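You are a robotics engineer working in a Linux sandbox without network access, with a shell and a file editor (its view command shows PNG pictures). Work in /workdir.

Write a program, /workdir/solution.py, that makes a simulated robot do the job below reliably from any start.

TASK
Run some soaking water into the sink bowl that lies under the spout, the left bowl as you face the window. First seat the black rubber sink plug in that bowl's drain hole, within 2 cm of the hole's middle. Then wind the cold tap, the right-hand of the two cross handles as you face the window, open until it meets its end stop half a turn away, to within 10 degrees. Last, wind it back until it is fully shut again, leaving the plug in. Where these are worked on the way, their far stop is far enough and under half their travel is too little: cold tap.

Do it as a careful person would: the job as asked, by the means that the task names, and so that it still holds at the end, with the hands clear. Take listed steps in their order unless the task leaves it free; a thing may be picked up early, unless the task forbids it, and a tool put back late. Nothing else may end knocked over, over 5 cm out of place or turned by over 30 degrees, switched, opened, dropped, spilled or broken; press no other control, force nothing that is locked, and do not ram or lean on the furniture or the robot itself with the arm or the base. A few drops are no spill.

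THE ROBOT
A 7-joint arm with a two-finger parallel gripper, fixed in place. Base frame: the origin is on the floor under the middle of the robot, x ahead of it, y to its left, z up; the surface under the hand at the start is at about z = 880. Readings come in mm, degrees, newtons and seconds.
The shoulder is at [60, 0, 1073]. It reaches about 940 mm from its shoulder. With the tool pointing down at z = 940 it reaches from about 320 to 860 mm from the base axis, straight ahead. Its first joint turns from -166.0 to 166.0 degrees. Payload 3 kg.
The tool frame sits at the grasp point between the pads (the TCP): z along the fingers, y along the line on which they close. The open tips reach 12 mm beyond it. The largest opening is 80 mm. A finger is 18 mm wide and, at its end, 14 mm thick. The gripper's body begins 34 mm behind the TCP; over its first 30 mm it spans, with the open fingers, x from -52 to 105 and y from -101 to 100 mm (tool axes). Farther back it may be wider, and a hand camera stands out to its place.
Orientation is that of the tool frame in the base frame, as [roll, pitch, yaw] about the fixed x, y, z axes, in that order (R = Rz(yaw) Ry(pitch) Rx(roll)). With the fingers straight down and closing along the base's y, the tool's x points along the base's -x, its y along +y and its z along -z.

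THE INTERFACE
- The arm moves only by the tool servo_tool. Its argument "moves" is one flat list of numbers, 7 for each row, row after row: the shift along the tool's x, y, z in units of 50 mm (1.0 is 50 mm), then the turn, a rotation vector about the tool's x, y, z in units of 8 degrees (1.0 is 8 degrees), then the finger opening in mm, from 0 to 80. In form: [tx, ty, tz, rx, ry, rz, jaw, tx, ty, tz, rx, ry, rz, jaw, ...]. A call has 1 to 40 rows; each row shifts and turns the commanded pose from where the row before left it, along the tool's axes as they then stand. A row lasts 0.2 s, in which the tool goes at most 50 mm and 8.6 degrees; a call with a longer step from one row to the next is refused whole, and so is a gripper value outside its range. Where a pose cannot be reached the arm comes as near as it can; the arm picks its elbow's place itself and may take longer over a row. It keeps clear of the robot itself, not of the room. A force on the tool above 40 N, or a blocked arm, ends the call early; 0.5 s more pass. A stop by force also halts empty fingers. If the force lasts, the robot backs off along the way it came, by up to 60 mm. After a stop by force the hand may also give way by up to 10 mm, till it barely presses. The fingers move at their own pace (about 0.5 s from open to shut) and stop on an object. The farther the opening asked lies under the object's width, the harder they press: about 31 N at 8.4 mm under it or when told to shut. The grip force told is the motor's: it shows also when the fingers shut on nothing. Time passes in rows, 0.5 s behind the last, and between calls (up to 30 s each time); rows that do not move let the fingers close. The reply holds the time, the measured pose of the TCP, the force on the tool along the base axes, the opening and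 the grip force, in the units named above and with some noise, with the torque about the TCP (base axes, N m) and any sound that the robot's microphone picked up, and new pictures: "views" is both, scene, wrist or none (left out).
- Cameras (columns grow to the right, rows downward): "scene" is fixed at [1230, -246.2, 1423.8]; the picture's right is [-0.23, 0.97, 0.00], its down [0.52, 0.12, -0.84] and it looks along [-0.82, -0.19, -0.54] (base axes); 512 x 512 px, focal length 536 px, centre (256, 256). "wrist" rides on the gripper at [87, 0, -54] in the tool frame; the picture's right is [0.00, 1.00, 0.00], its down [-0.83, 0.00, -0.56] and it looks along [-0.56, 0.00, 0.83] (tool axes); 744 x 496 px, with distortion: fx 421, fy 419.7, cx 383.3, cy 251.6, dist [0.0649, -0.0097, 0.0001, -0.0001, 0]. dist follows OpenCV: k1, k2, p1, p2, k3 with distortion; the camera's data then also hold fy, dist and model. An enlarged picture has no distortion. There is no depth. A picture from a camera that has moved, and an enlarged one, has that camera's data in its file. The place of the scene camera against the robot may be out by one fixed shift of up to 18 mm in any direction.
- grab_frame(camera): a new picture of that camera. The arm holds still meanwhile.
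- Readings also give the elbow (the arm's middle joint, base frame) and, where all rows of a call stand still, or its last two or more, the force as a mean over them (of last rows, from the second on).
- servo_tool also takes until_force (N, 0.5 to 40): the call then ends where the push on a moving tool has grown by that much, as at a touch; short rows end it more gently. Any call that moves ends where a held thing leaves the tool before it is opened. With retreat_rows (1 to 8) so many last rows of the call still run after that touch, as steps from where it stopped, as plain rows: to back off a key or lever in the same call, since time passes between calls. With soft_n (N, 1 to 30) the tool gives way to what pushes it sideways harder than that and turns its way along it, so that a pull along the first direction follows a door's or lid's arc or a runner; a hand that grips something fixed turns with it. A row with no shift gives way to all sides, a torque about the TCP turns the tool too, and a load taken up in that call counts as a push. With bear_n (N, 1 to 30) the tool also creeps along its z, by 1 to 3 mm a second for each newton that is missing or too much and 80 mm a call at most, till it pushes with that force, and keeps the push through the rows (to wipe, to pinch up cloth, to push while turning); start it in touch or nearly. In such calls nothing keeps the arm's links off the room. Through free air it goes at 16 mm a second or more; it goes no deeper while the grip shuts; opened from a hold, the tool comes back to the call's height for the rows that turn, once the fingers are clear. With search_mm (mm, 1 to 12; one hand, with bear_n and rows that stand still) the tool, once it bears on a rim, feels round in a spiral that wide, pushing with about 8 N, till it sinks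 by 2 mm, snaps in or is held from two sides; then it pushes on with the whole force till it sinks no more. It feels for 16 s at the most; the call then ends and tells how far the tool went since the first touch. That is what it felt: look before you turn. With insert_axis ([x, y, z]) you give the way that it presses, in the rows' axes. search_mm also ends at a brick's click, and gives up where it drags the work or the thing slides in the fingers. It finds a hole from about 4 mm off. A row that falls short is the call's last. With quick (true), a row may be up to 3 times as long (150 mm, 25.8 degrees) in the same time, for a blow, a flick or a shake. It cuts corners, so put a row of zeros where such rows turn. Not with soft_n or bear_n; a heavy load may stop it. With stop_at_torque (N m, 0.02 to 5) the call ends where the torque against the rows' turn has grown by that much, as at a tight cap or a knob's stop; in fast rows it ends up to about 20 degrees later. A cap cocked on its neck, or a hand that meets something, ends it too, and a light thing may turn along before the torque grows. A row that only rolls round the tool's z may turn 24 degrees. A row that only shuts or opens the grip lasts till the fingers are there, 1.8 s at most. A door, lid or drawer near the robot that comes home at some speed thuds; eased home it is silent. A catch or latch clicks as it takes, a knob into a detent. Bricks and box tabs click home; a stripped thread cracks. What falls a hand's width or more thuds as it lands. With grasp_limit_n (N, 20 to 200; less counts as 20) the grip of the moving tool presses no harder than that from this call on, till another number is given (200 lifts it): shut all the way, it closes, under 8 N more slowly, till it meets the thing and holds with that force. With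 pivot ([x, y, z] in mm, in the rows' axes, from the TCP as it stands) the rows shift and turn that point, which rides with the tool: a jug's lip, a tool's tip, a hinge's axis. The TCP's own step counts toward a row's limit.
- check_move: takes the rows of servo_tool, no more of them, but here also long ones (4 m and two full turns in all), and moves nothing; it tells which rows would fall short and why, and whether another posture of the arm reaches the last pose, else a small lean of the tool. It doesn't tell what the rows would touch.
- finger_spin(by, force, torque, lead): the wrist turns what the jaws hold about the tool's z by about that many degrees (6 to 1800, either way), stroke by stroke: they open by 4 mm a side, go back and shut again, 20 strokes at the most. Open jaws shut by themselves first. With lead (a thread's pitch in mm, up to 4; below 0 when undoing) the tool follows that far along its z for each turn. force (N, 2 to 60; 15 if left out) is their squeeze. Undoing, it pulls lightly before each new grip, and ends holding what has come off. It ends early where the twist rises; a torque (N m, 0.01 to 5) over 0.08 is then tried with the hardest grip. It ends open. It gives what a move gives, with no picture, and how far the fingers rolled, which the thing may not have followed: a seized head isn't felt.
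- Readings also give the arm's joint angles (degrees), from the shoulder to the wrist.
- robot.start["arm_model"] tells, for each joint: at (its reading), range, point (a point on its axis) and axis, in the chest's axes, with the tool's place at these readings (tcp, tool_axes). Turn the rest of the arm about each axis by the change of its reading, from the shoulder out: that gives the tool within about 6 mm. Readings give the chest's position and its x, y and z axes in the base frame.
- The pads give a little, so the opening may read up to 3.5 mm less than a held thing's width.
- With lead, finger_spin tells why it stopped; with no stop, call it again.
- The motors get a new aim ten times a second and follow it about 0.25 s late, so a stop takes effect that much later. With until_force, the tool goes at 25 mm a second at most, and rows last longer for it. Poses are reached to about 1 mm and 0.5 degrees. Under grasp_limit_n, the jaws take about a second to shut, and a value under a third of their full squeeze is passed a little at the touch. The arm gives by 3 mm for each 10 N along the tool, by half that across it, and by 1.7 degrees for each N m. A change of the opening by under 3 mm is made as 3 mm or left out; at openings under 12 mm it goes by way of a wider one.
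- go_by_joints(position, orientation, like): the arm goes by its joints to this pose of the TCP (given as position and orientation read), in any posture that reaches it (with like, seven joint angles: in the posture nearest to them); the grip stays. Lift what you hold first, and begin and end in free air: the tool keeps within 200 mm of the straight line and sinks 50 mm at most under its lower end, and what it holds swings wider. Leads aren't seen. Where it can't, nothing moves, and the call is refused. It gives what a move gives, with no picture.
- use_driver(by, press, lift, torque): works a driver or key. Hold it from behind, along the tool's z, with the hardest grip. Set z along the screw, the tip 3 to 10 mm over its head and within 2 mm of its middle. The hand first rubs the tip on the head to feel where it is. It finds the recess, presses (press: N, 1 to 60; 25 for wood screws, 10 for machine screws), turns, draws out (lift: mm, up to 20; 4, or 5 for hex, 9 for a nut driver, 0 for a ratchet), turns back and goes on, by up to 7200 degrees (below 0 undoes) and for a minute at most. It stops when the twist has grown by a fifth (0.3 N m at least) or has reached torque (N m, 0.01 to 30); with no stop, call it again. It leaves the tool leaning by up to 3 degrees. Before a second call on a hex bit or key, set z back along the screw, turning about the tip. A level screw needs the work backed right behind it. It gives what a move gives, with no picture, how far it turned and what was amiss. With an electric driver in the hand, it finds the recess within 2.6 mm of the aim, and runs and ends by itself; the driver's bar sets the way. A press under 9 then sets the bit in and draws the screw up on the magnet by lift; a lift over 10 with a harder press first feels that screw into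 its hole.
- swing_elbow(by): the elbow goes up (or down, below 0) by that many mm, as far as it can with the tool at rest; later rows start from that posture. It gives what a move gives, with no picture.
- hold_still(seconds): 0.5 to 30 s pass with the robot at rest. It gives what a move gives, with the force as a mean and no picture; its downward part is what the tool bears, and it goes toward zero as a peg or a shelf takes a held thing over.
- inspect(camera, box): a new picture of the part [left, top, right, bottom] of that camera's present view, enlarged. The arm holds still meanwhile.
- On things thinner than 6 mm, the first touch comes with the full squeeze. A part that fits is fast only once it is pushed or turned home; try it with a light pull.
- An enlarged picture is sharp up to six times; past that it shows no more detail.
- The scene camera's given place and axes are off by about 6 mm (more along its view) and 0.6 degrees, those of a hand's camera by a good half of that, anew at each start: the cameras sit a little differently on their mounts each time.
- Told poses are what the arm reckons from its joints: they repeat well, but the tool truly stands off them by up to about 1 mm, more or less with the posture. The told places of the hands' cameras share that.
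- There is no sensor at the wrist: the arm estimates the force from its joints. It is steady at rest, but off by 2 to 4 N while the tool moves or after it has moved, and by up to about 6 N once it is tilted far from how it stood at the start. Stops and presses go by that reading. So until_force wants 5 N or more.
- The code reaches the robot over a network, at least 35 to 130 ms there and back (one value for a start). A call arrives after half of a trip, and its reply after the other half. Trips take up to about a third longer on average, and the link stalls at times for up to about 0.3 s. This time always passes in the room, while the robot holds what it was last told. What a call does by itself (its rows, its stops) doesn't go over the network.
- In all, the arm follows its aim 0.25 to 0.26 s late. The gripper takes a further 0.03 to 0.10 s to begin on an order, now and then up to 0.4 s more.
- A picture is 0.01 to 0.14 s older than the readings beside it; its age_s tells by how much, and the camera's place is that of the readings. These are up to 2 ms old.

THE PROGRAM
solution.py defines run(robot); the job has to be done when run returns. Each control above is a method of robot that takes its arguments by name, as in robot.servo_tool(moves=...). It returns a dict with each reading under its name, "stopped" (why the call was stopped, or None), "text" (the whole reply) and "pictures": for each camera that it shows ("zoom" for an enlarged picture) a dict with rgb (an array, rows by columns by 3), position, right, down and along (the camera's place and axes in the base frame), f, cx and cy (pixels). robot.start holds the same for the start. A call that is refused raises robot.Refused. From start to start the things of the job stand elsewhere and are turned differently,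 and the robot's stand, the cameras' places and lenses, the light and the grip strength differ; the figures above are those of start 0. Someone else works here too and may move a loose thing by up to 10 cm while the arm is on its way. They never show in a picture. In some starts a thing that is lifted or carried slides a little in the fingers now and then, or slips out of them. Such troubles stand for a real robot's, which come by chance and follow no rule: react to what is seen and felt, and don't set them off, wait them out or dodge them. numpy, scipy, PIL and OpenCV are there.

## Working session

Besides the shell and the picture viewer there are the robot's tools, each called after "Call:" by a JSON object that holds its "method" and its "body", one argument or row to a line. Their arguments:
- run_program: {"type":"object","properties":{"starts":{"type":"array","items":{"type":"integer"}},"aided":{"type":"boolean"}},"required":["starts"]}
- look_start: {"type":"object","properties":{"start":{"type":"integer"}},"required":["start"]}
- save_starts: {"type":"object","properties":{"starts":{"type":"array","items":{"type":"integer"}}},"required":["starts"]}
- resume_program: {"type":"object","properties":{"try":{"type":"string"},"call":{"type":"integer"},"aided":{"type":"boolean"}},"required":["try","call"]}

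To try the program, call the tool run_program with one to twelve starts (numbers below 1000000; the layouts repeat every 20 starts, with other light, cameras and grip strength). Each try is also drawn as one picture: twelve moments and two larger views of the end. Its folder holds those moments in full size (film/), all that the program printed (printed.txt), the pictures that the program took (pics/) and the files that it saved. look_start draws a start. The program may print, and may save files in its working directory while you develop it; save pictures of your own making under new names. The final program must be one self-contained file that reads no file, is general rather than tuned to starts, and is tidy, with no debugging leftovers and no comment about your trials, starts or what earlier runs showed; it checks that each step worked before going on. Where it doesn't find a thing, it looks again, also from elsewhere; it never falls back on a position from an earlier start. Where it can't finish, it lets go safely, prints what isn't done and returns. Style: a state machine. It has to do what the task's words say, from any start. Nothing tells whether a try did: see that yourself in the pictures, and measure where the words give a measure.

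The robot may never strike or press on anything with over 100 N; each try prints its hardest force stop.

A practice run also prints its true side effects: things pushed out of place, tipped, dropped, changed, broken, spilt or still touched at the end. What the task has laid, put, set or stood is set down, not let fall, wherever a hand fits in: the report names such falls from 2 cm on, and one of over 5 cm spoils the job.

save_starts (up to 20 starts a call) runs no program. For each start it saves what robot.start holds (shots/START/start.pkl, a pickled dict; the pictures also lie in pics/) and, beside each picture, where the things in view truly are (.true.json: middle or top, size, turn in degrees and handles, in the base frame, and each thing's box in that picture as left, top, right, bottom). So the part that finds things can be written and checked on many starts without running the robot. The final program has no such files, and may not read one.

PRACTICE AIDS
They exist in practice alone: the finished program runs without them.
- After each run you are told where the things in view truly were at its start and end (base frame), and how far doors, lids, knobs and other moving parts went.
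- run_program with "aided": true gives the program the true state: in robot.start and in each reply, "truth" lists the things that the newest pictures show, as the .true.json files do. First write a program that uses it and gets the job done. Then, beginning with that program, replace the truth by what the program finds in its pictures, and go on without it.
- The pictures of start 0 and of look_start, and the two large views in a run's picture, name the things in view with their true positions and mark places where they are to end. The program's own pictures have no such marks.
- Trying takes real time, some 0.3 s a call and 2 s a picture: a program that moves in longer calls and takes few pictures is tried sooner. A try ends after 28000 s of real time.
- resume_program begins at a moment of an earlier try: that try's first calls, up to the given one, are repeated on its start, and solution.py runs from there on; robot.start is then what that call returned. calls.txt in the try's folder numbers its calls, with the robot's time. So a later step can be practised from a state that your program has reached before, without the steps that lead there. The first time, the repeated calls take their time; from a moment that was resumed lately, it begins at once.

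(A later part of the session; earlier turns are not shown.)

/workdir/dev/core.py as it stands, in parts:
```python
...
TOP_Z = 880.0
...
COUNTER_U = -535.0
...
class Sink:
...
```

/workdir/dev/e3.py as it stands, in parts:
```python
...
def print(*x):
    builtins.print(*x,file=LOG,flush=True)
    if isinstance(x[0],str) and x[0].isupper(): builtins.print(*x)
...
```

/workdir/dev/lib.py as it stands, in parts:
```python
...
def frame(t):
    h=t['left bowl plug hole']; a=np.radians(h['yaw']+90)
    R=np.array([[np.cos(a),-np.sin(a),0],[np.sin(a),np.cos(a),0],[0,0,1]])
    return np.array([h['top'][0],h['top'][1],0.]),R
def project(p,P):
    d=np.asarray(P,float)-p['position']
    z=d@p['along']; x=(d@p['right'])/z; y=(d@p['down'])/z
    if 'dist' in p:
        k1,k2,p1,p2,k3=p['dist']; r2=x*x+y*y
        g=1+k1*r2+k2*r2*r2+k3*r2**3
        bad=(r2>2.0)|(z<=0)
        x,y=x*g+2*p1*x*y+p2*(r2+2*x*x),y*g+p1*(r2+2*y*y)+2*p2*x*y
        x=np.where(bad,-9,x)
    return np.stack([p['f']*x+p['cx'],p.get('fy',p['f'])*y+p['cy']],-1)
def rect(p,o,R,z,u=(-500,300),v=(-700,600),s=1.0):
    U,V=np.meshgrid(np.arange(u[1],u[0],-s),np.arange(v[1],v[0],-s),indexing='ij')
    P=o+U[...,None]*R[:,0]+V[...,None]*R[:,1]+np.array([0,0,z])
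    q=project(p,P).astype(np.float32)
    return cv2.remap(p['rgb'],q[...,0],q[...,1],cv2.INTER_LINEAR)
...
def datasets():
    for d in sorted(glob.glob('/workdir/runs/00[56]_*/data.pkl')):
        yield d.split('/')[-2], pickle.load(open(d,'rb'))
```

View /workdir/dev/m.png

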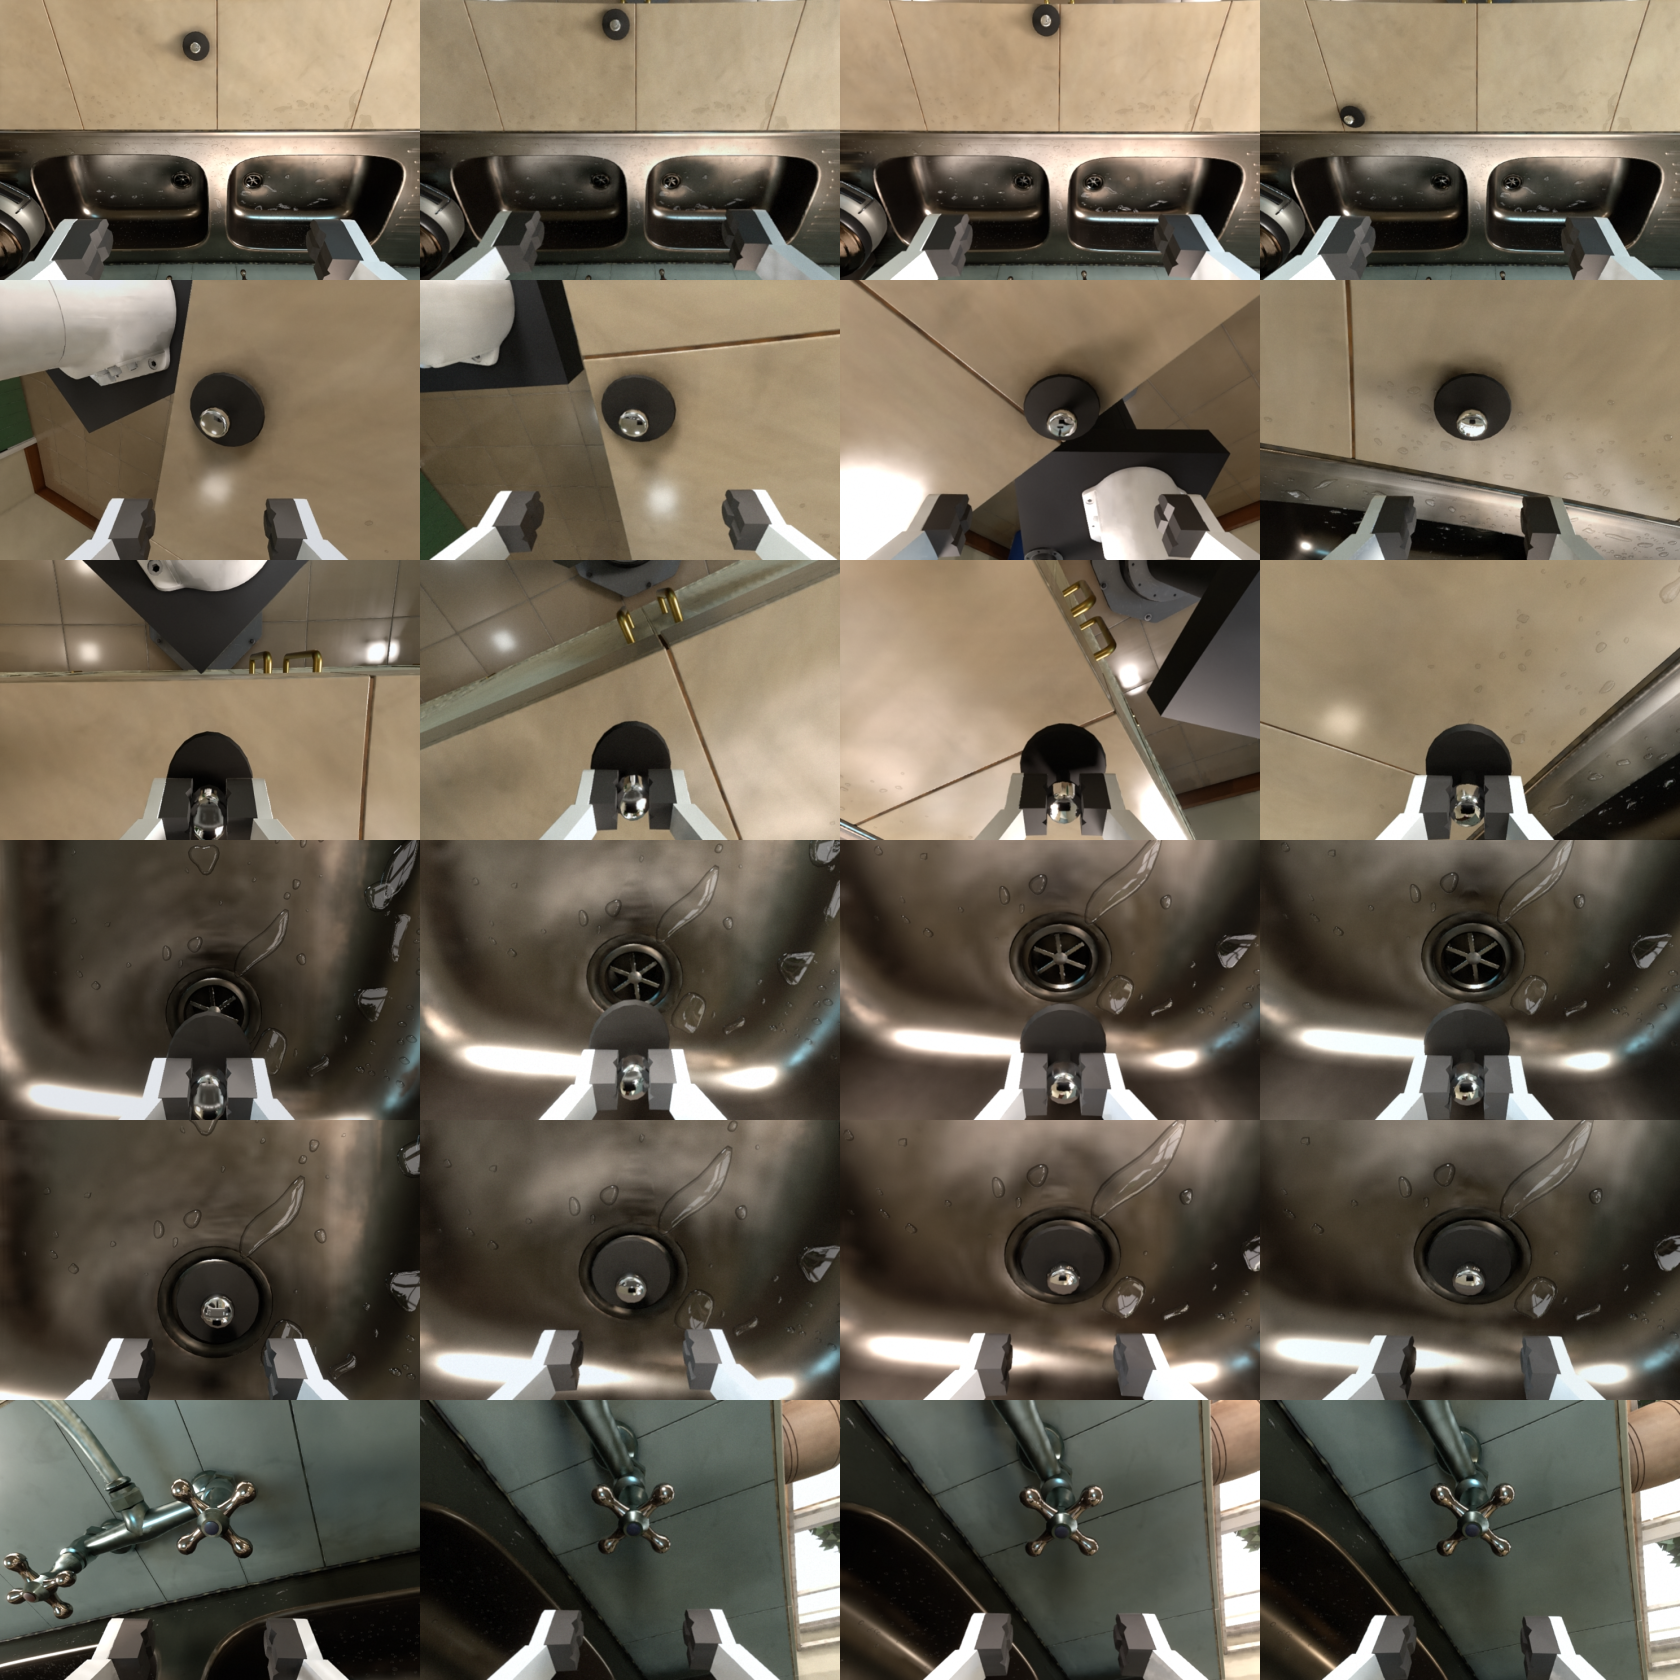

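```bash
cd /workdir/dev; cat > vision.py <<'E'


class View:
    """A picture and its camera, with the error of the camera's mount (mm and degrees, camera axes) taken out."""

    def __init__(self, picture, mount=np.zeros(6)):
        self.picture = picture
        self.told_position = np.array(picture["position"], float)
        self.told_axes = np.column_stack([picture["right"], picture["down"], picture["along"]])
        self.position, self.axes = self.mounted(mount)
        self.light = np.log(picture["rgb"].astype(np.float32) + 8)

    def mounted(self, mount):
        return (self.told_position + self.told_axes @ mount[:3],
                self.told_axes @ Rot.from_rotvec(mount[3:], degrees=True).as_matrix())

    def project(self, points):
        picture = self.picture
        local = (points - self.position) @ self.axes
        depth = np.maximum(local[..., 2], 1e-3)
        x, y = np.clip(local[..., 0] / depth, -1.6, 1.6), np.clip(local[..., 1] / depth, -1.6, 1.6)
        k1, k2, p1, p2, k3 = picture.get("dist", np.zeros(5))
        r2 = x * x + y * y
        gain = 1 + r2 * (k1 + r2 * (k2 + r2 * k3))
        column = picture["f"] * (x * gain + 2 * p1 * x * y + p2 * (r2 + 2 * x * x)) + picture["cx"]
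        row = picture.get("fy", picture["f"]) * (y * gain + p1 * (r2 + 2 * y * y) + 2 * p2 * x * y) + picture["cy"]
        height, width = self.light.shape[:2]
        shown = (local[..., 2] > 1) & (column > 1) & (column < width - 2) & (row > 1) & (row < height - 2)
        return column.astype(np.float32), row.astype(np.float32), shown

    def sample(self, points, blur=0.0):
        """Log colour at a 2-D array of points, and which of them the picture shows."""
        column, row, shown = self.project(points)
        light = cv2.GaussianBlur(self.light, (0, 0), blur) if blur else self.light
        return cv2.remap(light, column, row, cv2.INTER_LINEAR, borderMode=cv2.BORDER_REPLICATE), shown

    def pixel_size(self, point):
        return np.linalg.norm(point - self.position) / self.picture["f"]


def level_grid(centre, half, cell):
    steps = np.arange(-round(half / cell), round(half / cell) + 1) * cell
    x, y = np.meshgrid(steps, steps)
    return np.stack([x, y, 0 * x], axis=-1) + centre


def edges(view, grid, blur, soft):
    """Brightness gradients over a grid of points, as complex numbers whose length saturates at 1."""
    colour, shown = view.sample(grid, 0.6)
    grey = cv2.GaussianBlur(colour.mean(axis=2), (0, 0), blur)
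    along_y, along_x = np.gradient(grey)
    slope = (along_x + 1j * along_y) * cv2.erode(shown.astype(np.uint8), np.ones((5, 5), np.uint8))
    return slope / np.sqrt(np.abs(slope) ** 2 + soft ** 2)


def correlate(field, kernel):
    """Real part of the correlation of two complex images; the kernel's middle is its anchor."""
    parts = [cv2.filter2D(np.float32(part(field)), -1, np.float32(part(kernel)), borderType=cv2.BORDER_CONSTANT)
             for part in (np.real, np.imag)]
    return parts[0] + parts[1]


def sink_outline():
    """Points on the rims of the bowls and on the sink's front edge, and their normals, as u + iv."""
    points, normals = [], []
    for middle in BOWL_MIDDLES:
        for a in np.linspace(0, 2 * np.pi, 480, endpoint=False):
            ray = np.exp(1j * a)
            inner = BOWL_HALF - BOWL_CORNER
            probe = ray * 215
            core = np.clip(probe.real, -inner[0], inner[0]) + 1j * np.clip(probe.imag, -inner[1], inner[1])
            normal = (probe - core) / abs(probe - core)
            points.append(complex(*middle) + core + normal * BOWL_CORNER)
            normals.append(normal)
    front = SINK_FRONT_U + 1j * np.linspace(-650, 400, 240)
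    return np.append(points, front), np.append(normals, np.ones(len(front)))


def match_sink(view, centre, half, cell, yaws):
    """The best place of the sink's outline in a picture: (share of the outline that is matched, Sink)."""
    grid = level_grid(np.array([centre[0], centre[1], TOP_Z]), half + 750, cell)
    slope = edges(view, grid, 1.0, 0.015 * cell)
    field = slope * slope
    points, normals = sink_outline()
    reach, best = round(750 / cell), (-1.0, None)
    near = np.abs(grid[..., :2] - centre[:2]).max(axis=-1) <= half
    for yaw in yaws:
        spin = np.exp(1j * np.radians(yaw))
        at = points * spin / cell + reach * (1 + 1j)
        kernel = np.zeros((2 * reach + 1, 2 * reach + 1), complex)
        np.add.at(kernel, (np.round(at.imag).astype(int), np.round(at.real).astype(int)), (normals * spin) ** 2 / len(points))
        in_front = grid[..., 0] * spin.real + grid[..., 1] * spin.imag > -COUNTER_U
        score = np.where(near & in_front, correlate(field, kernel), -1)
        peak = np.unravel_index(score.argmax(), score.shape)
        if score[peak] > best[0]:
            best = (float(score[peak]), Sink(*grid[peak][:2], yaw))
    return best


def find_sink(view):
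    score, sink = match_sink(view, np.zeros(3), 1000, 10.0, np.arange(-180, 180, 2.0))
    return match_sink(view, sink.origin, 24, 3.0, sink.yaw + np.arange(-2, 2.1, 0.4))
E
cat > consts.py <<'E'
BOWL_MIDDLES = np.array([[-13.0, 131.0], [-13.0, -379.0]])
BOWL_HALF = np.array([174.0, 229.0])
BOWL_CORNER = 95.0
SINK_FRONT_U = -257.0
E
cat > v1.py <<'E'
from lib import load, datasets, rect, frame
exec(open('core.py').read()+open('consts.py').read()+open('vision.py').read())
import time
np.set_printoptions(precision=1,suppress=True,linewidth=200)
acc=[]
for n,d in datasets():
    o,R=frame(d['t']); acc.append(rect(d['survey'],o,R,880,u=(-300,250),v=(-650,420),s=.7))
M=np.median(acc,0); M=(255*(M/255)**.6).astype(np.uint8)[:,:,::-1].copy()
for p in sink_outline()[0][::6]: cv2.circle(M,(int(round((420-p.imag)/.7)),int(round((250-p.real)/.7))),1,(0,255,0),-1)
cv2.imwrite('m.png',M)
for n,d in datasets():
    o,R=frame(d['t']); yaw=d['t']['left bowl plug hole']['yaw']+90; out=[]
    for p in (d['start']['scene'],d['start']['wrist'],d['survey']):
        t0=time.time(); sc,s=find_sink(View(p)); out.append('%.2f %s %5.1f'%(sc,((s.origin-o)@R)[:2].round(),(s.yaw-yaw+180)%360-180))
    print(n,*['%-28s'%x for x in out],round(time.time()-t0,1))
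E
python3 v1.py
```

```text
005_start0 0.50 [-1.  5.]   0.6         0.48 [-1.  8.]  -0.2         0.73 [0. 4.]  -0.2           2.7
005_start1 0.66 [ 1. -8.]   0.0         0.23 [ 18. 502.]  -2.4       0.80 [-3.  1.]  -0.4         3.3
005_start2 0.57 [ 1. -7.]  -0.4         0.36 [ -2. 492.]   0.0       0.66 [-10.   4.]  -0.4       3.5
005_start4 0.50 [-22.  12.]   0.8       0.21 [-23. 508.]   4.8       0.76 [-2.  1.]  -0.4         3.2
005_start5 0.74 [0. 2.]   0.4           0.53 [-3.  2.]   0.0         0.75 [-3.  2.]   0.0         2.9
005_start6 0.39 [67. 46.]  -0.8         0.52 [-3.  1.]   0.4         0.76 [ 1. -2.]   0.0         3.0
005_start7 0.49 [ 16. -24.]   0.2       0.22 [-23. 455.]   5.0       0.76 [-3.  3.]   0.2         3.5
005_start8 0.59 [0. 1.]  -0.4           0.52 [-3. -5.]   0.0         0.68 [-6. -2.]   0.0         3.1
006_start29 0.61 [-3. 13.]  -0.4         0.47 [-7.  5.]  -0.4         0.74 [-9.  5.]   0.0         3.2
006_start30 0.63 [-6.  3.]  -1.0         0.23 [-40. 467.]   7.0       0.77 [-4. 15.]   0.6         3.2
006_start31 0.69 [  1. -14.]  -0.8       0.60 [-3. -2.]   0.0         0.70 [-6. -5.]   0.0         3.5
006_start32 0.77 [-8. -1.]  -0.2         0.41 [   3. -511.]   1.4     0.75 [-4.  4.]  -0.2         3.4
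006_start35 0.65 [-13.   2.]  -0.4       0.53 [-3.  2.]  -0.4         0.74 [-3. -2.]  -0.4         3.2
006_start36 0.64 [ -3. -11.]   0.0       0.54 [3. 5.]  -0.4           0.74 [0. 2.]  -0.4           3.6
006_start37 0.62 [13.  2.]   0.6         0.53 [ 4. 11.]  -0.6         0.70 [-1.  7.]   0.6         3.4
006_start38 0.57 [-2. -2.]  -0.4         0.51 [-2.  8.]   0.0         0.65 [-3.  8.]   0.0         3.3
006_start39 0.72 [7. 9.]   0.0           0.62 [-6.  8.]   0.4         0.76 [-3.  8.]   0.4         3.6
006_start43 0.61 [  6. -18.]  -1.0       0.61 [-6.  1.]   0.6         0.70 [-6.  7.]   0.6         3.4
006_start53 0.60 [-3. 15.]  -0.8         0.24 [ 15. 454.]  -1.6       0.73 [1. 8.]  -0.4           3.6
006_start54 0.59 [0. 7.]   0.6           0.60 [-4. -1.]   0.2         0.76 [-5.  2.]  -0.2         3.2
```

View /workdir/dev/m.png

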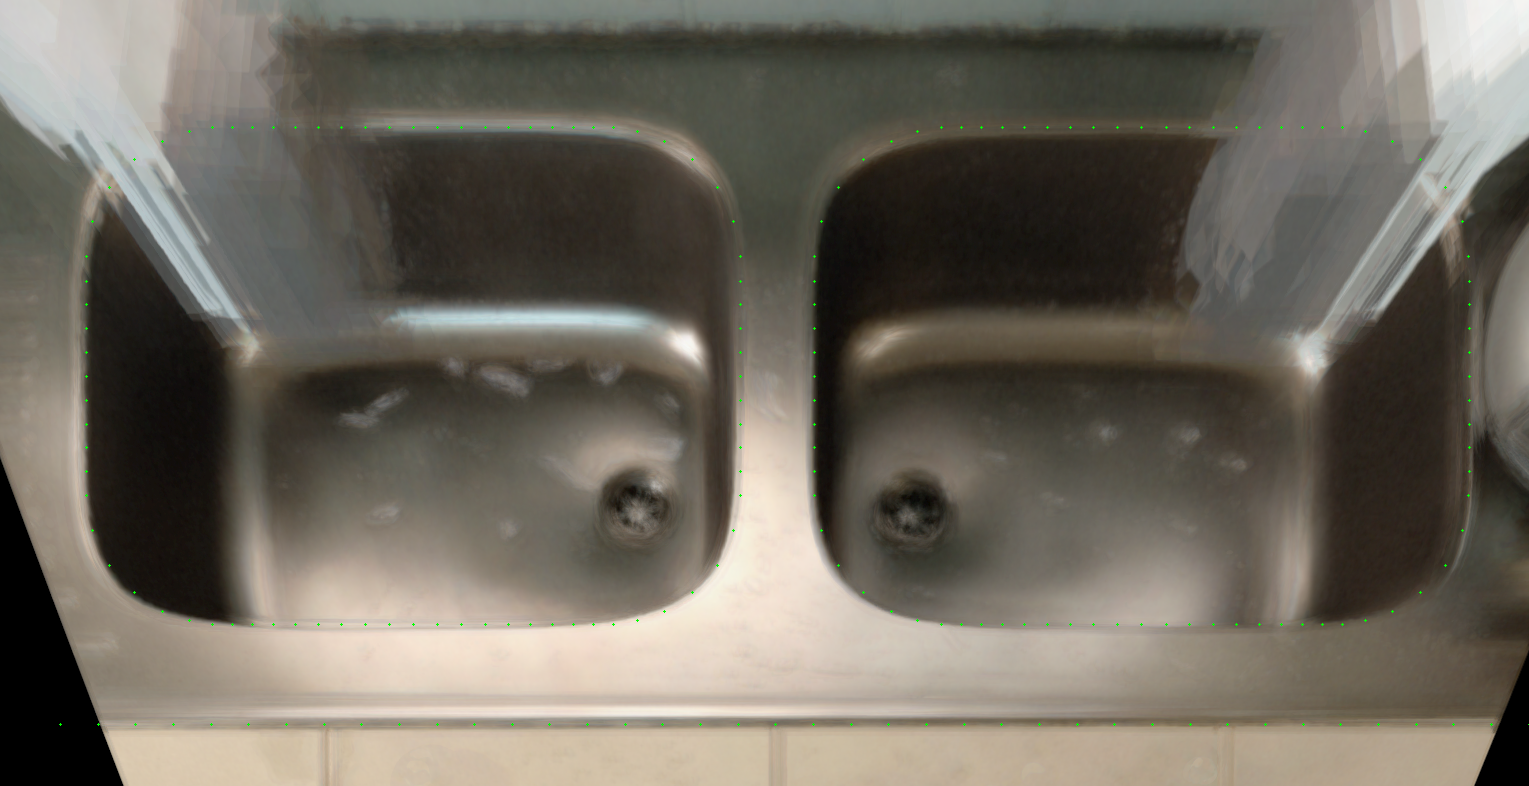

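```bash
cd /workdir; ls; ls dev; cat dev/core.py
```

```text
dev
pics
runs
shots
solution.py
start0
all_scene.png
all_wrist.png
base.py
consts.py
core.py
e1.py
e2.py
e3.py
g1.py
g2.py
k1.py
k2.py
k3.py
k4.py
k5.py
k6.py
kin.py
lib.py
m.png
m2.png
med.png
mont.py
motion.py
v1.py
vision.py
import numpy as np
import cv2
from scipy.optimize import least_squares
from scipy.spatial.transform import Rotation as Rot

UP = np.array([0.0, 0.0, 1.0])
TOP_Z = 880.0
DRAIN_Z = 738.0
WALL_U = 222.0
COUNTER_U = -535.0
COLD_TAP = np.array([90.0, -230.0, 1049.0])
HOT_TAP = np.array([90.0, -54.0, 1036.0])
SPOUT = np.array([[156, -135, 1050], [152, -130, 1170], [120, -88, 1248], [72, -26, 1272], [42, 13, 1245], [42, 13, 1215]], float)


class Trouble(Exception):
    """A step did not work."""


def unit(v):
    return np.asarray(v, float) / np.linalg.norm(v)


def cross(a, b):
    return np.array([a[1] * b[2] - a[2] * b[1], a[2] * b[0] - a[0] * b[2], a[0] * b[1] - a[1] * b[0]])


def turn(axis, degrees):
    x, y, z = axis
    k = np.array([[0, -z, y], [z, 0, -x], [-y, x, 0]])
    a = np.radians(degrees)
    return np.eye(3) + np.sin(a) * k + (1 - np.cos(a)) * k @ k


def tool_axes(z, x):
    z = unit(z)
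    x = unit(x - z * (z @ x))
    return np.column_stack([x, cross(z, x), z])


def angle_about(axis, a, b):
    return np.degrees(np.arctan2(axis @ cross(a, b), a @ b - (a @ axis) * (b @ axis)))


def two_turns(a1, a2, p, q):
    c, n = a1 @ a2, cross(a1, a2)
    k1, k2 = (a1 @ q - c * (a2 @ p)) / (1 - c * c), (a2 @ p - c * (a1 @ q)) / (1 - c * c)
    rest = (p @ p - k1 * k1 - k2 * k2 - 2 * k1 * k2 * c) / (n @ n)
    if rest < 0:
        return []
    between = [k1 * a1 + k2 * a2 + sign * np.sqrt(rest) * n for sign in (1, -1)]
    return [(angle_about(a1, m, q), angle_about(a2, p, m)) for m in between]


class Chain:
    def __init__(self, start):
        model, chest, origin = start["arm_model"], np.array(start["chest axes"]).T, np.array(start["chest position"])
        self.at = np.array(model["at"])
        self.low, self.high = np.array(model["range"]).T
        self.point = np.array(model["point"]) @ chest.T + origin
        self.axis = np.array([unit(chest @ a) for a in model["axis"]])
        self.tcp = chest @ model["tcp"] + origin
        self.tool = Rot.from_matrix(chest @ np.array(model["tool_axes"]).T).as_matrix()

    def forward(self, q):
        rot, shift, points, axes = np.eye(3), np.zeros(3), [], []
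        for point, axis, angle in zip(self.point, self.axis, q - self.at):
            points.append(rot @ point + shift)
            axes.append(rot @ axis)
            rot = rot @ turn(axis, angle)
            shift = points[-1] - rot @ point
        return rot @ self.tcp + shift, rot @ self.tool, points, axes

    def margin(self, q):
        return np.minimum(q - self.low, self.high - q).min()

    def postures(self, position, rotation, step=8.0):
        p, a = self.point, self.axis
        shoulder, wrist, middle = p[1], p[4], (self.low + self.high) / 2
        whole = rotation @ self.tool.T
        fore, upper = wrist - p[3], shoulder - p[3]
        straight = angle_about(a[3], fore, upper)
        found = []
        for q7 in np.arange(self.low[6] + step / 2, self.high[6], step):
            back = turn(a[6], self.at[6] - q7)
            rot = whole @ back
            shift = whole @ (p[6] - back @ p[6] - self.tcp) + position
            span = rot @ wrist + shift - shoulder
            cosine = (fore @ fore + upper @ upper - span @ span) / (2 * np.linalg.norm(fore) * np.linalg.norm(upper))
            if abs(cosine) > 1:
                continue
            d4 = straight - np.degrees(np.arccos(cosine))
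            r4 = turn(a[3], d4)
            for d5, d6 in two_turns(a[4], a[5], rot.T @ (shoulder - shift) - wrist, r4.T @ upper - fore):
                r3 = rot @ turn(a[5], -d6) @ turn(a[4], -d5) @ r4.T
                for d1, d2 in two_turns(a[0], a[1], a[2], r3 @ a[2]):
                    d3 = angle_about(a[2], a[1], turn(a[1], -d2) @ turn(a[0], -d1) @ r3 @ a[1])
                    q = (self.at + [d1, d2, d3, d4, d5, d6, q7 - self.at[6]] - middle + 180) % 360 - 180 + middle
                    if self.margin(q) > 0:
                        found.append(q)
        return found

    def balls(self, q):
        tcp, rot, p, a = self.forward(q)
        arm = [(*(p[1] + (p[2] - p[1]) * k), 65) for k in (0.4, 0.75)]
        arm += [(*(p[3] + a[3] * k), 62) for k in (-55, 55)]
        arm += [(*(p[4] - a[4] * k), 62) for k in (300, 220)]
        arm += [(*(p[4] - a[4] * k + a[5] * 72), 55) for k in (150, 75, 0)]
        arm += [(*p[4], 55)]
        hand = np.column_stack([HAND[:, :3] @ rot.T + tcp, HAND[:, 3]])
        return np.vstack([arm, hand])


HAND = np.array([[0, 0, -235, 52], [0, 0, -180, 52], [0, 0, -125, 58], [0, -72, -66, 35], [0, -30, -66, 35], [0, 30, -66, 35],
                 [0, 72, -66, 35], [-25, 0, -66, 30], [50, 0, -80, 28], [88, 0, -62, 30], [0, 44, -10, 16], [0, -44, -10, 16]], float)


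def segment_distance(points, a, b):
    k = np.clip((points - a) @ (b - a) / ((b - a) @ (b - a)), 0, 1)
    return np.linalg.norm(points - a - k[:, None] * (b - a), axis=1)


def box_distance(points, low, high):
    out = np.maximum(np.asarray(low) - points, points - np.asarray(high))
    return np.linalg.norm(np.maximum(out, 0), axis=1) + np.minimum(out.max(axis=1), 0)


class Sink:
    def __init__(self, x, y, yaw):
        self.origin = np.array([x, y, 0.0])
        self.yaw = yaw
        self.axes = turn(UP, yaw)
        self.u, self.v = self.axes[:, 0], self.axes[:, 1]

    def to_base(self, points):
        return np.asarray(points, float) @ self.axes.T + self.origin

    def from_base(self, points):
        return (np.asarray(points, float) - self.origin) @ self.axes

    def clearance(self, balls):
        p, far = self.from_base(balls[:, :3]), 5000
        gaps = [WALL_U - p[:, 0],
                box_distance(p, [COUNTER_U, -far, 0], [far, far, TOP_Z + 30]),
                box_distance(p, [-190, -far, 0], [far, -610, 1150]),
                box_distance(p, [-230, 480, 0], [far, far, 1150])]
        gaps += [segment_distance(p, tap + [15, 0, 0], tap + [130, 0, 0]) - 40 for tap in (COLD_TAP, HOT_TAP)]
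        gaps += [segment_distance(p, a, b) - 18 for a, b in zip(SPOUT, SPOUT[1:])]
        return (np.min(gaps, axis=0) - balls[:, 3]).min()
```

```bash
cd /workdir; cat dev/motion.py; echo ------; cat dev/e3.py
```

```text
class Arm:
    def __init__(self, robot):
        self.robot = robot
        self.chain = Chain(robot.start)
        self.jaw = 80.0
        self.sink = None
        self.note(robot.start)

    def note(self, reply):
        self.reply = reply
        self.position = np.array(reply["position"], float)
        self.rotation = Rot.from_euler("xyz", reply["orientation"], degrees=True).as_matrix()
        self.q = np.array(reply["joint angles"], float)
        return reply

    def rows(self, way, step, twist):
        position, rotation, rows = self.position, self.rotation, []
        for goal, attitude in way:
            vector = Rot.from_matrix(rotation.T @ attitude).as_rotvec()
            n = int(max(1, np.ceil(np.linalg.norm(goal - position) / step), np.ceil(np.degrees(np.linalg.norm(vector)) / twist)))
            for k in range(n):
                now = rotation @ Rot.from_rotvec(vector * k / n).as_matrix()
                rows.append([*(now.T @ (goal - position) / n / 50), *(np.degrees(vector) / n / 8), self.jaw])
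            position, rotation = goal, attitude
        return rows

    def servo(self, rows, **options):
        for i in range(0, len(rows), 40):
            reply = self.note(self.robot.servo_tool(moves=[float(x) for row in rows[i:i + 40] for x in row], **options))
            if reply["stopped"]:
                break
        return reply

    def glide(self, position, rotation=None, step=30.0, twist=6.0, **options):
        rotation = self.rotation if rotation is None else rotation
        return self.servo(self.rows([(position, rotation)], step, twist), **options)

    def grip(self, jaw, **options):
        self.jaw = jaw
        return self.servo([[0, 0, 0, 0, 0, 0, jaw]] * 2, **options)

    def room(self, q):
        balls = self.chain.balls(q)
        hand, shoulder = balls[-len(HAND):], self.chain.point[1]
        column = segment_distance(hand[:, :3], shoulder - 333 * UP, shoulder) - hand[:, 3] - 85
        post = np.linalg.norm(balls[:, :2] - [-165, 165], axis=1) - balls[:, 3] - 50
        return min(self.sink.clearance(balls), column.min(), post.min())

    def leg_room(self, a, b):
        n = int(np.abs(b - a).max() / 4) + 2
        return min(self.room(a + (b - a) * k) for k in np.linspace(0, 1, n))

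    def route(self, goal):
        need = min(25.0, self.room(self.q) - 3, self.room(goal) - 3)
        if self.leg_room(self.q, goal) >= need:
            return [goal]
        rng = np.random.default_rng(0)
        for spread in np.linspace(8, 50, 600):
            via = self.q + (goal - self.q) * rng.uniform(0.15, 0.85) + rng.normal(0, spread, 7)
            via = np.clip(via, self.chain.low + 5, self.chain.high - 5)
            if self.room(via) > need and self.leg_room(self.q, via) >= need and self.leg_room(via, goal) >= need:
                return [via, goal]
        raise Trouble("no free way for the arm")

    def travel(self, goal):
        for end in self.route(goal):
            begin = self.q
            for k in np.linspace(0, 1, int(np.abs(end - begin).max() / 60) + 2)[1:]:
                q = begin + (end - begin) * k
                position, rotation = self.chain.forward(q)[:2]
                reply = self.note(self.robot.go_by_joints(position=position.tolist(), like=q.tolist(),
                                                         orientation=Rot.from_matrix(rotation).as_euler("xyz", degrees=True).tolist()))
                if reply['stopped']:
                    print('GBJ STOP', reply['stopped']); return reply
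        return reply
------

import pickle, builtins
LOG=open('log.txt','w')
def print(*x):
    builtins.print(*x,file=LOG,flush=True)
    if isinstance(x[0],str) and x[0].isupper(): builtins.print(*x)
np.set_printoptions(precision=1, suppress=True, linewidth=200)
def truth(r): return {t['name']:t for t in r['truth']}
def run(robot):
    data={}
    try: run2(robot,data)
    finally: pickle.dump(data,open('data.pkl','wb'))
def run2(robot,data):
    a=Arm(robot); t=truth(robot.start); h=t['left bowl plug hole']; s=a.sink=Sink(*h['top'][:2],h['yaw']+90); c=a.chain
    PROBE=abs(h['top'][1]-312)<1; data['t']=dict(t); data['start']=robot.start['pictures']
    def say(n): 
        r=a.reply; print(n,r['clock'],'uvz',s.from_base(a.position),'q',a.q.round(),'F',r['wrist_force'],'T',r['wrist_torque'],'w',r['width'],r['grip_force'],r['stopped'] or '',[l for l in r['text'].split('\n') if l.split(':')[0] not in r] or '')
    def look(n):
        r=robot.grab_frame(camera='wrist'); t.update(truth(r)); data[n]=dict(r['pictures']['wrist'],tcp=a.position,tool=a.rotation,truth=dict(t)); return r
    def best(poses):
        L=[]
        for P,R,pen in poses:
            for q in c.postures(P,R):
                L.append((min(c.margin(q),8)*6+min(a.room(q),30)-0.08*np.abs(q-a.q).sum()-pen,q,R))
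        return max(L,key=lambda x:x[0])
    def near(P,R,like):
        return min(c.postures(P,R,2),key=lambda q:np.abs(q-like).sum()-15*min(c.margin(q),6))
    def survey(n):
        R=tool_axes(-UP-.12*s.u,-s.u); _,q,_=best([(s.to_base([-420,-125,1340]),R,0)]); a.travel(q); look(n)
    survey('survey')
    for attempt in range(3):
        plug=np.array(t['sink plug']['centre']); plug[2]=908
        out=plug-c.point[1]; out[2]=0; print('plug',s.from_base(plug),np.linalg.norm(out)); out=unit(out)
        D=tool_axes(-UP,s.v)
        cand=[(plug,turn(UP,y)@D,0) for y in range(0,360,30)]
        for lean in (5,10,15,20,25,30):
            z=-UP-np.tan(np.radians(lean))*out
            cand+=[(plug,tool_axes(z,out),lean*3),(plug,tool_axes(z,-out),lean*3)]
        _,qg,R=best(cand); up=R.T@UP; print('grasp',qg,up)
        q0=near(plug-R[:,2]*70,R,qg); a.travel(q0); look(f'plug{attempt}_0')
        sg=1 if q0[6]<-45 else -1
        for k in (1,2):
            q=q0.copy(); q[6]+=sg*75*k; a.travel(q); look(f'plug{attempt}_{k}')
        a.travel(near(plug-R[:,2]*25,R,qg)); a.grip(45); look(f'plug{attempt}_3')
        if np.linalg.norm(np.array(t['sink plug']['centre'][:2])-plug[:2])<2: break
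        print('MOVED',s.from_base(plug),s.from_base(t['sink plug']['centre']),[(k,v['truth']['sink plug']['centre']) for k,v in data.items() if 'tcp' in v]); a.glide(a.position+UP*60)
    a.glide(plug,R,step=10); say('down'); look('down')
    a.grip(0,grasp_limit_n=25); say('grip'); look('held0')
    a.glide(plug+UP*45,R); say('lift'); look('held1')
    level=Rot.align_vectors([-UP],[up])[0].as_matrix()
    D=turn(UP,8)@D@level
    drain=s.to_base([0,0,766]); out=drain-c.point[1]; out[2]=0; out=unit(out)
    L=[]
    for lean in range(0,7):
        R=turn(cross(out,UP),lean)@D
        L+=[(min(c.margin(q),8)+min(q[3]-25,15)*.5-lean*.8-abs(q[4])*.05,q,R,lean) for q in c.postures(drain,R,4) if q[1]>0]
    _,qs,D,lean=max(L,key=lambda x:x[0]); print('seat',qs,lean)
    a.travel(near(s.to_base([-75,50,945]),D,qs)); say('above')
    if a.reply['width']<4: print('LOST'); robot.hold_still(seconds=2); look('lost'); survey('lost2'); print('LOST',t['sink plug']); return
    look('drain0')
    a.glide(s.to_base([-40,20,850]),D); say('in')
    a.glide(s.to_base([0,0,845]),D); say('over'); look('drain1')
    if a.reply['width']<4: print('LOST',t['sink plug']); return
    a.glide(s.to_base([0,0,778]),D); say('near'); look('drain2')
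    if PROBE:
        for off in ([0,45],[0,15],[0,8],[5,0]):
            a.glide(s.to_base([*off,782]),D); a.glide(s.to_base([*off,755]),D,step=2,until_force=7); say('PROBE'); a.glide(a.position+UP*15)
        a.glide(s.to_base([0,0,778]),D)
    a.glide(s.to_base([0,0,755]),D,step=2,until_force=7); say('touch')
    a.glide(a.position-UP*14,D,step=1,until_force=22); say('press')
    print('truth',truth(a.reply).get('sink plug'))
    a.grip(45); say('open')
    a.glide(s.to_base([0,0,820]),D); say('up'); look('seated')
    print(t['sink plug'])
    a.glide(s.to_base([-40,20,850]),D);a.glide(s.to_base([-75,50,945]),D); a.glide(s.to_base([-170,50,1050]),D); say('out')
    tap=s.to_base(COLD_TAP)
    L=[]
    for tilt in (0,3,6,9,12):
        for az in (range(0,360,30) if tilt else [0]):
            z=unit(s.u+np.tan(np.radians(tilt))*(np.cos(np.radians(az))*s.v+np.sin(np.radians(az))*UP))
            for k in range(4):
                R=tool_axes(z,turn(s.u,-23+45+90*k)@UP)
                for q in c.postures(tap,R,4):
                    if q[6]-200>c.low[6]+5 and q[6]+15<c.high[6] and a.room(q)>-60:
                        L.append((min(c.margin(q),5)*3-tilt-0.01*np.abs(q-a.q).sum(),q,R,tilt,az))
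    _,qg,R,tilt,az=max(L,key=lambda x:x[0]); print('tap posture',qg,tilt,az,a.room(qg))
    q0=near(tap-R[:,2]*100,R,qg); print('pre',q0,c.margin(q0))
    for k in (2,1,0):
        q=q0.copy(); q[6]-=90*k; a.travel(q); look(f'tap{k}')
    a.grip(62)
    a.glide(tap-R[:,2]*30,R,step=15); say('close')
    a.glide(tap,R,step=5,until_force=10); say('at')
    a.grip(0,grasp_limit_n=25); say('grip'); R0=a.rotation
    rolled=lambda:(angle_about(R0[:,2],a.rotation[:,0],R0[:,0])+60)%360-60
    for k in range(4):
        a.servo([[0,0,0,0,0,-5/8,0]]*11,stop_at_torque=0.8); say('turn %.1f'%rolled())
        if a.reply['stopped']: break
    for k in range(4):
        if k==0: look('opened')
        a.servo([[0,0,0,0,0,5/8,0]]*11,stop_at_torque=0.8); say('back %.1f'%rolled())
        if a.reply['stopped']: break
    a.grip(62); say('open')
    a.glide(a.position-a.rotation[:,2]*100); say('away'); look('tapend')
    survey('end')
```

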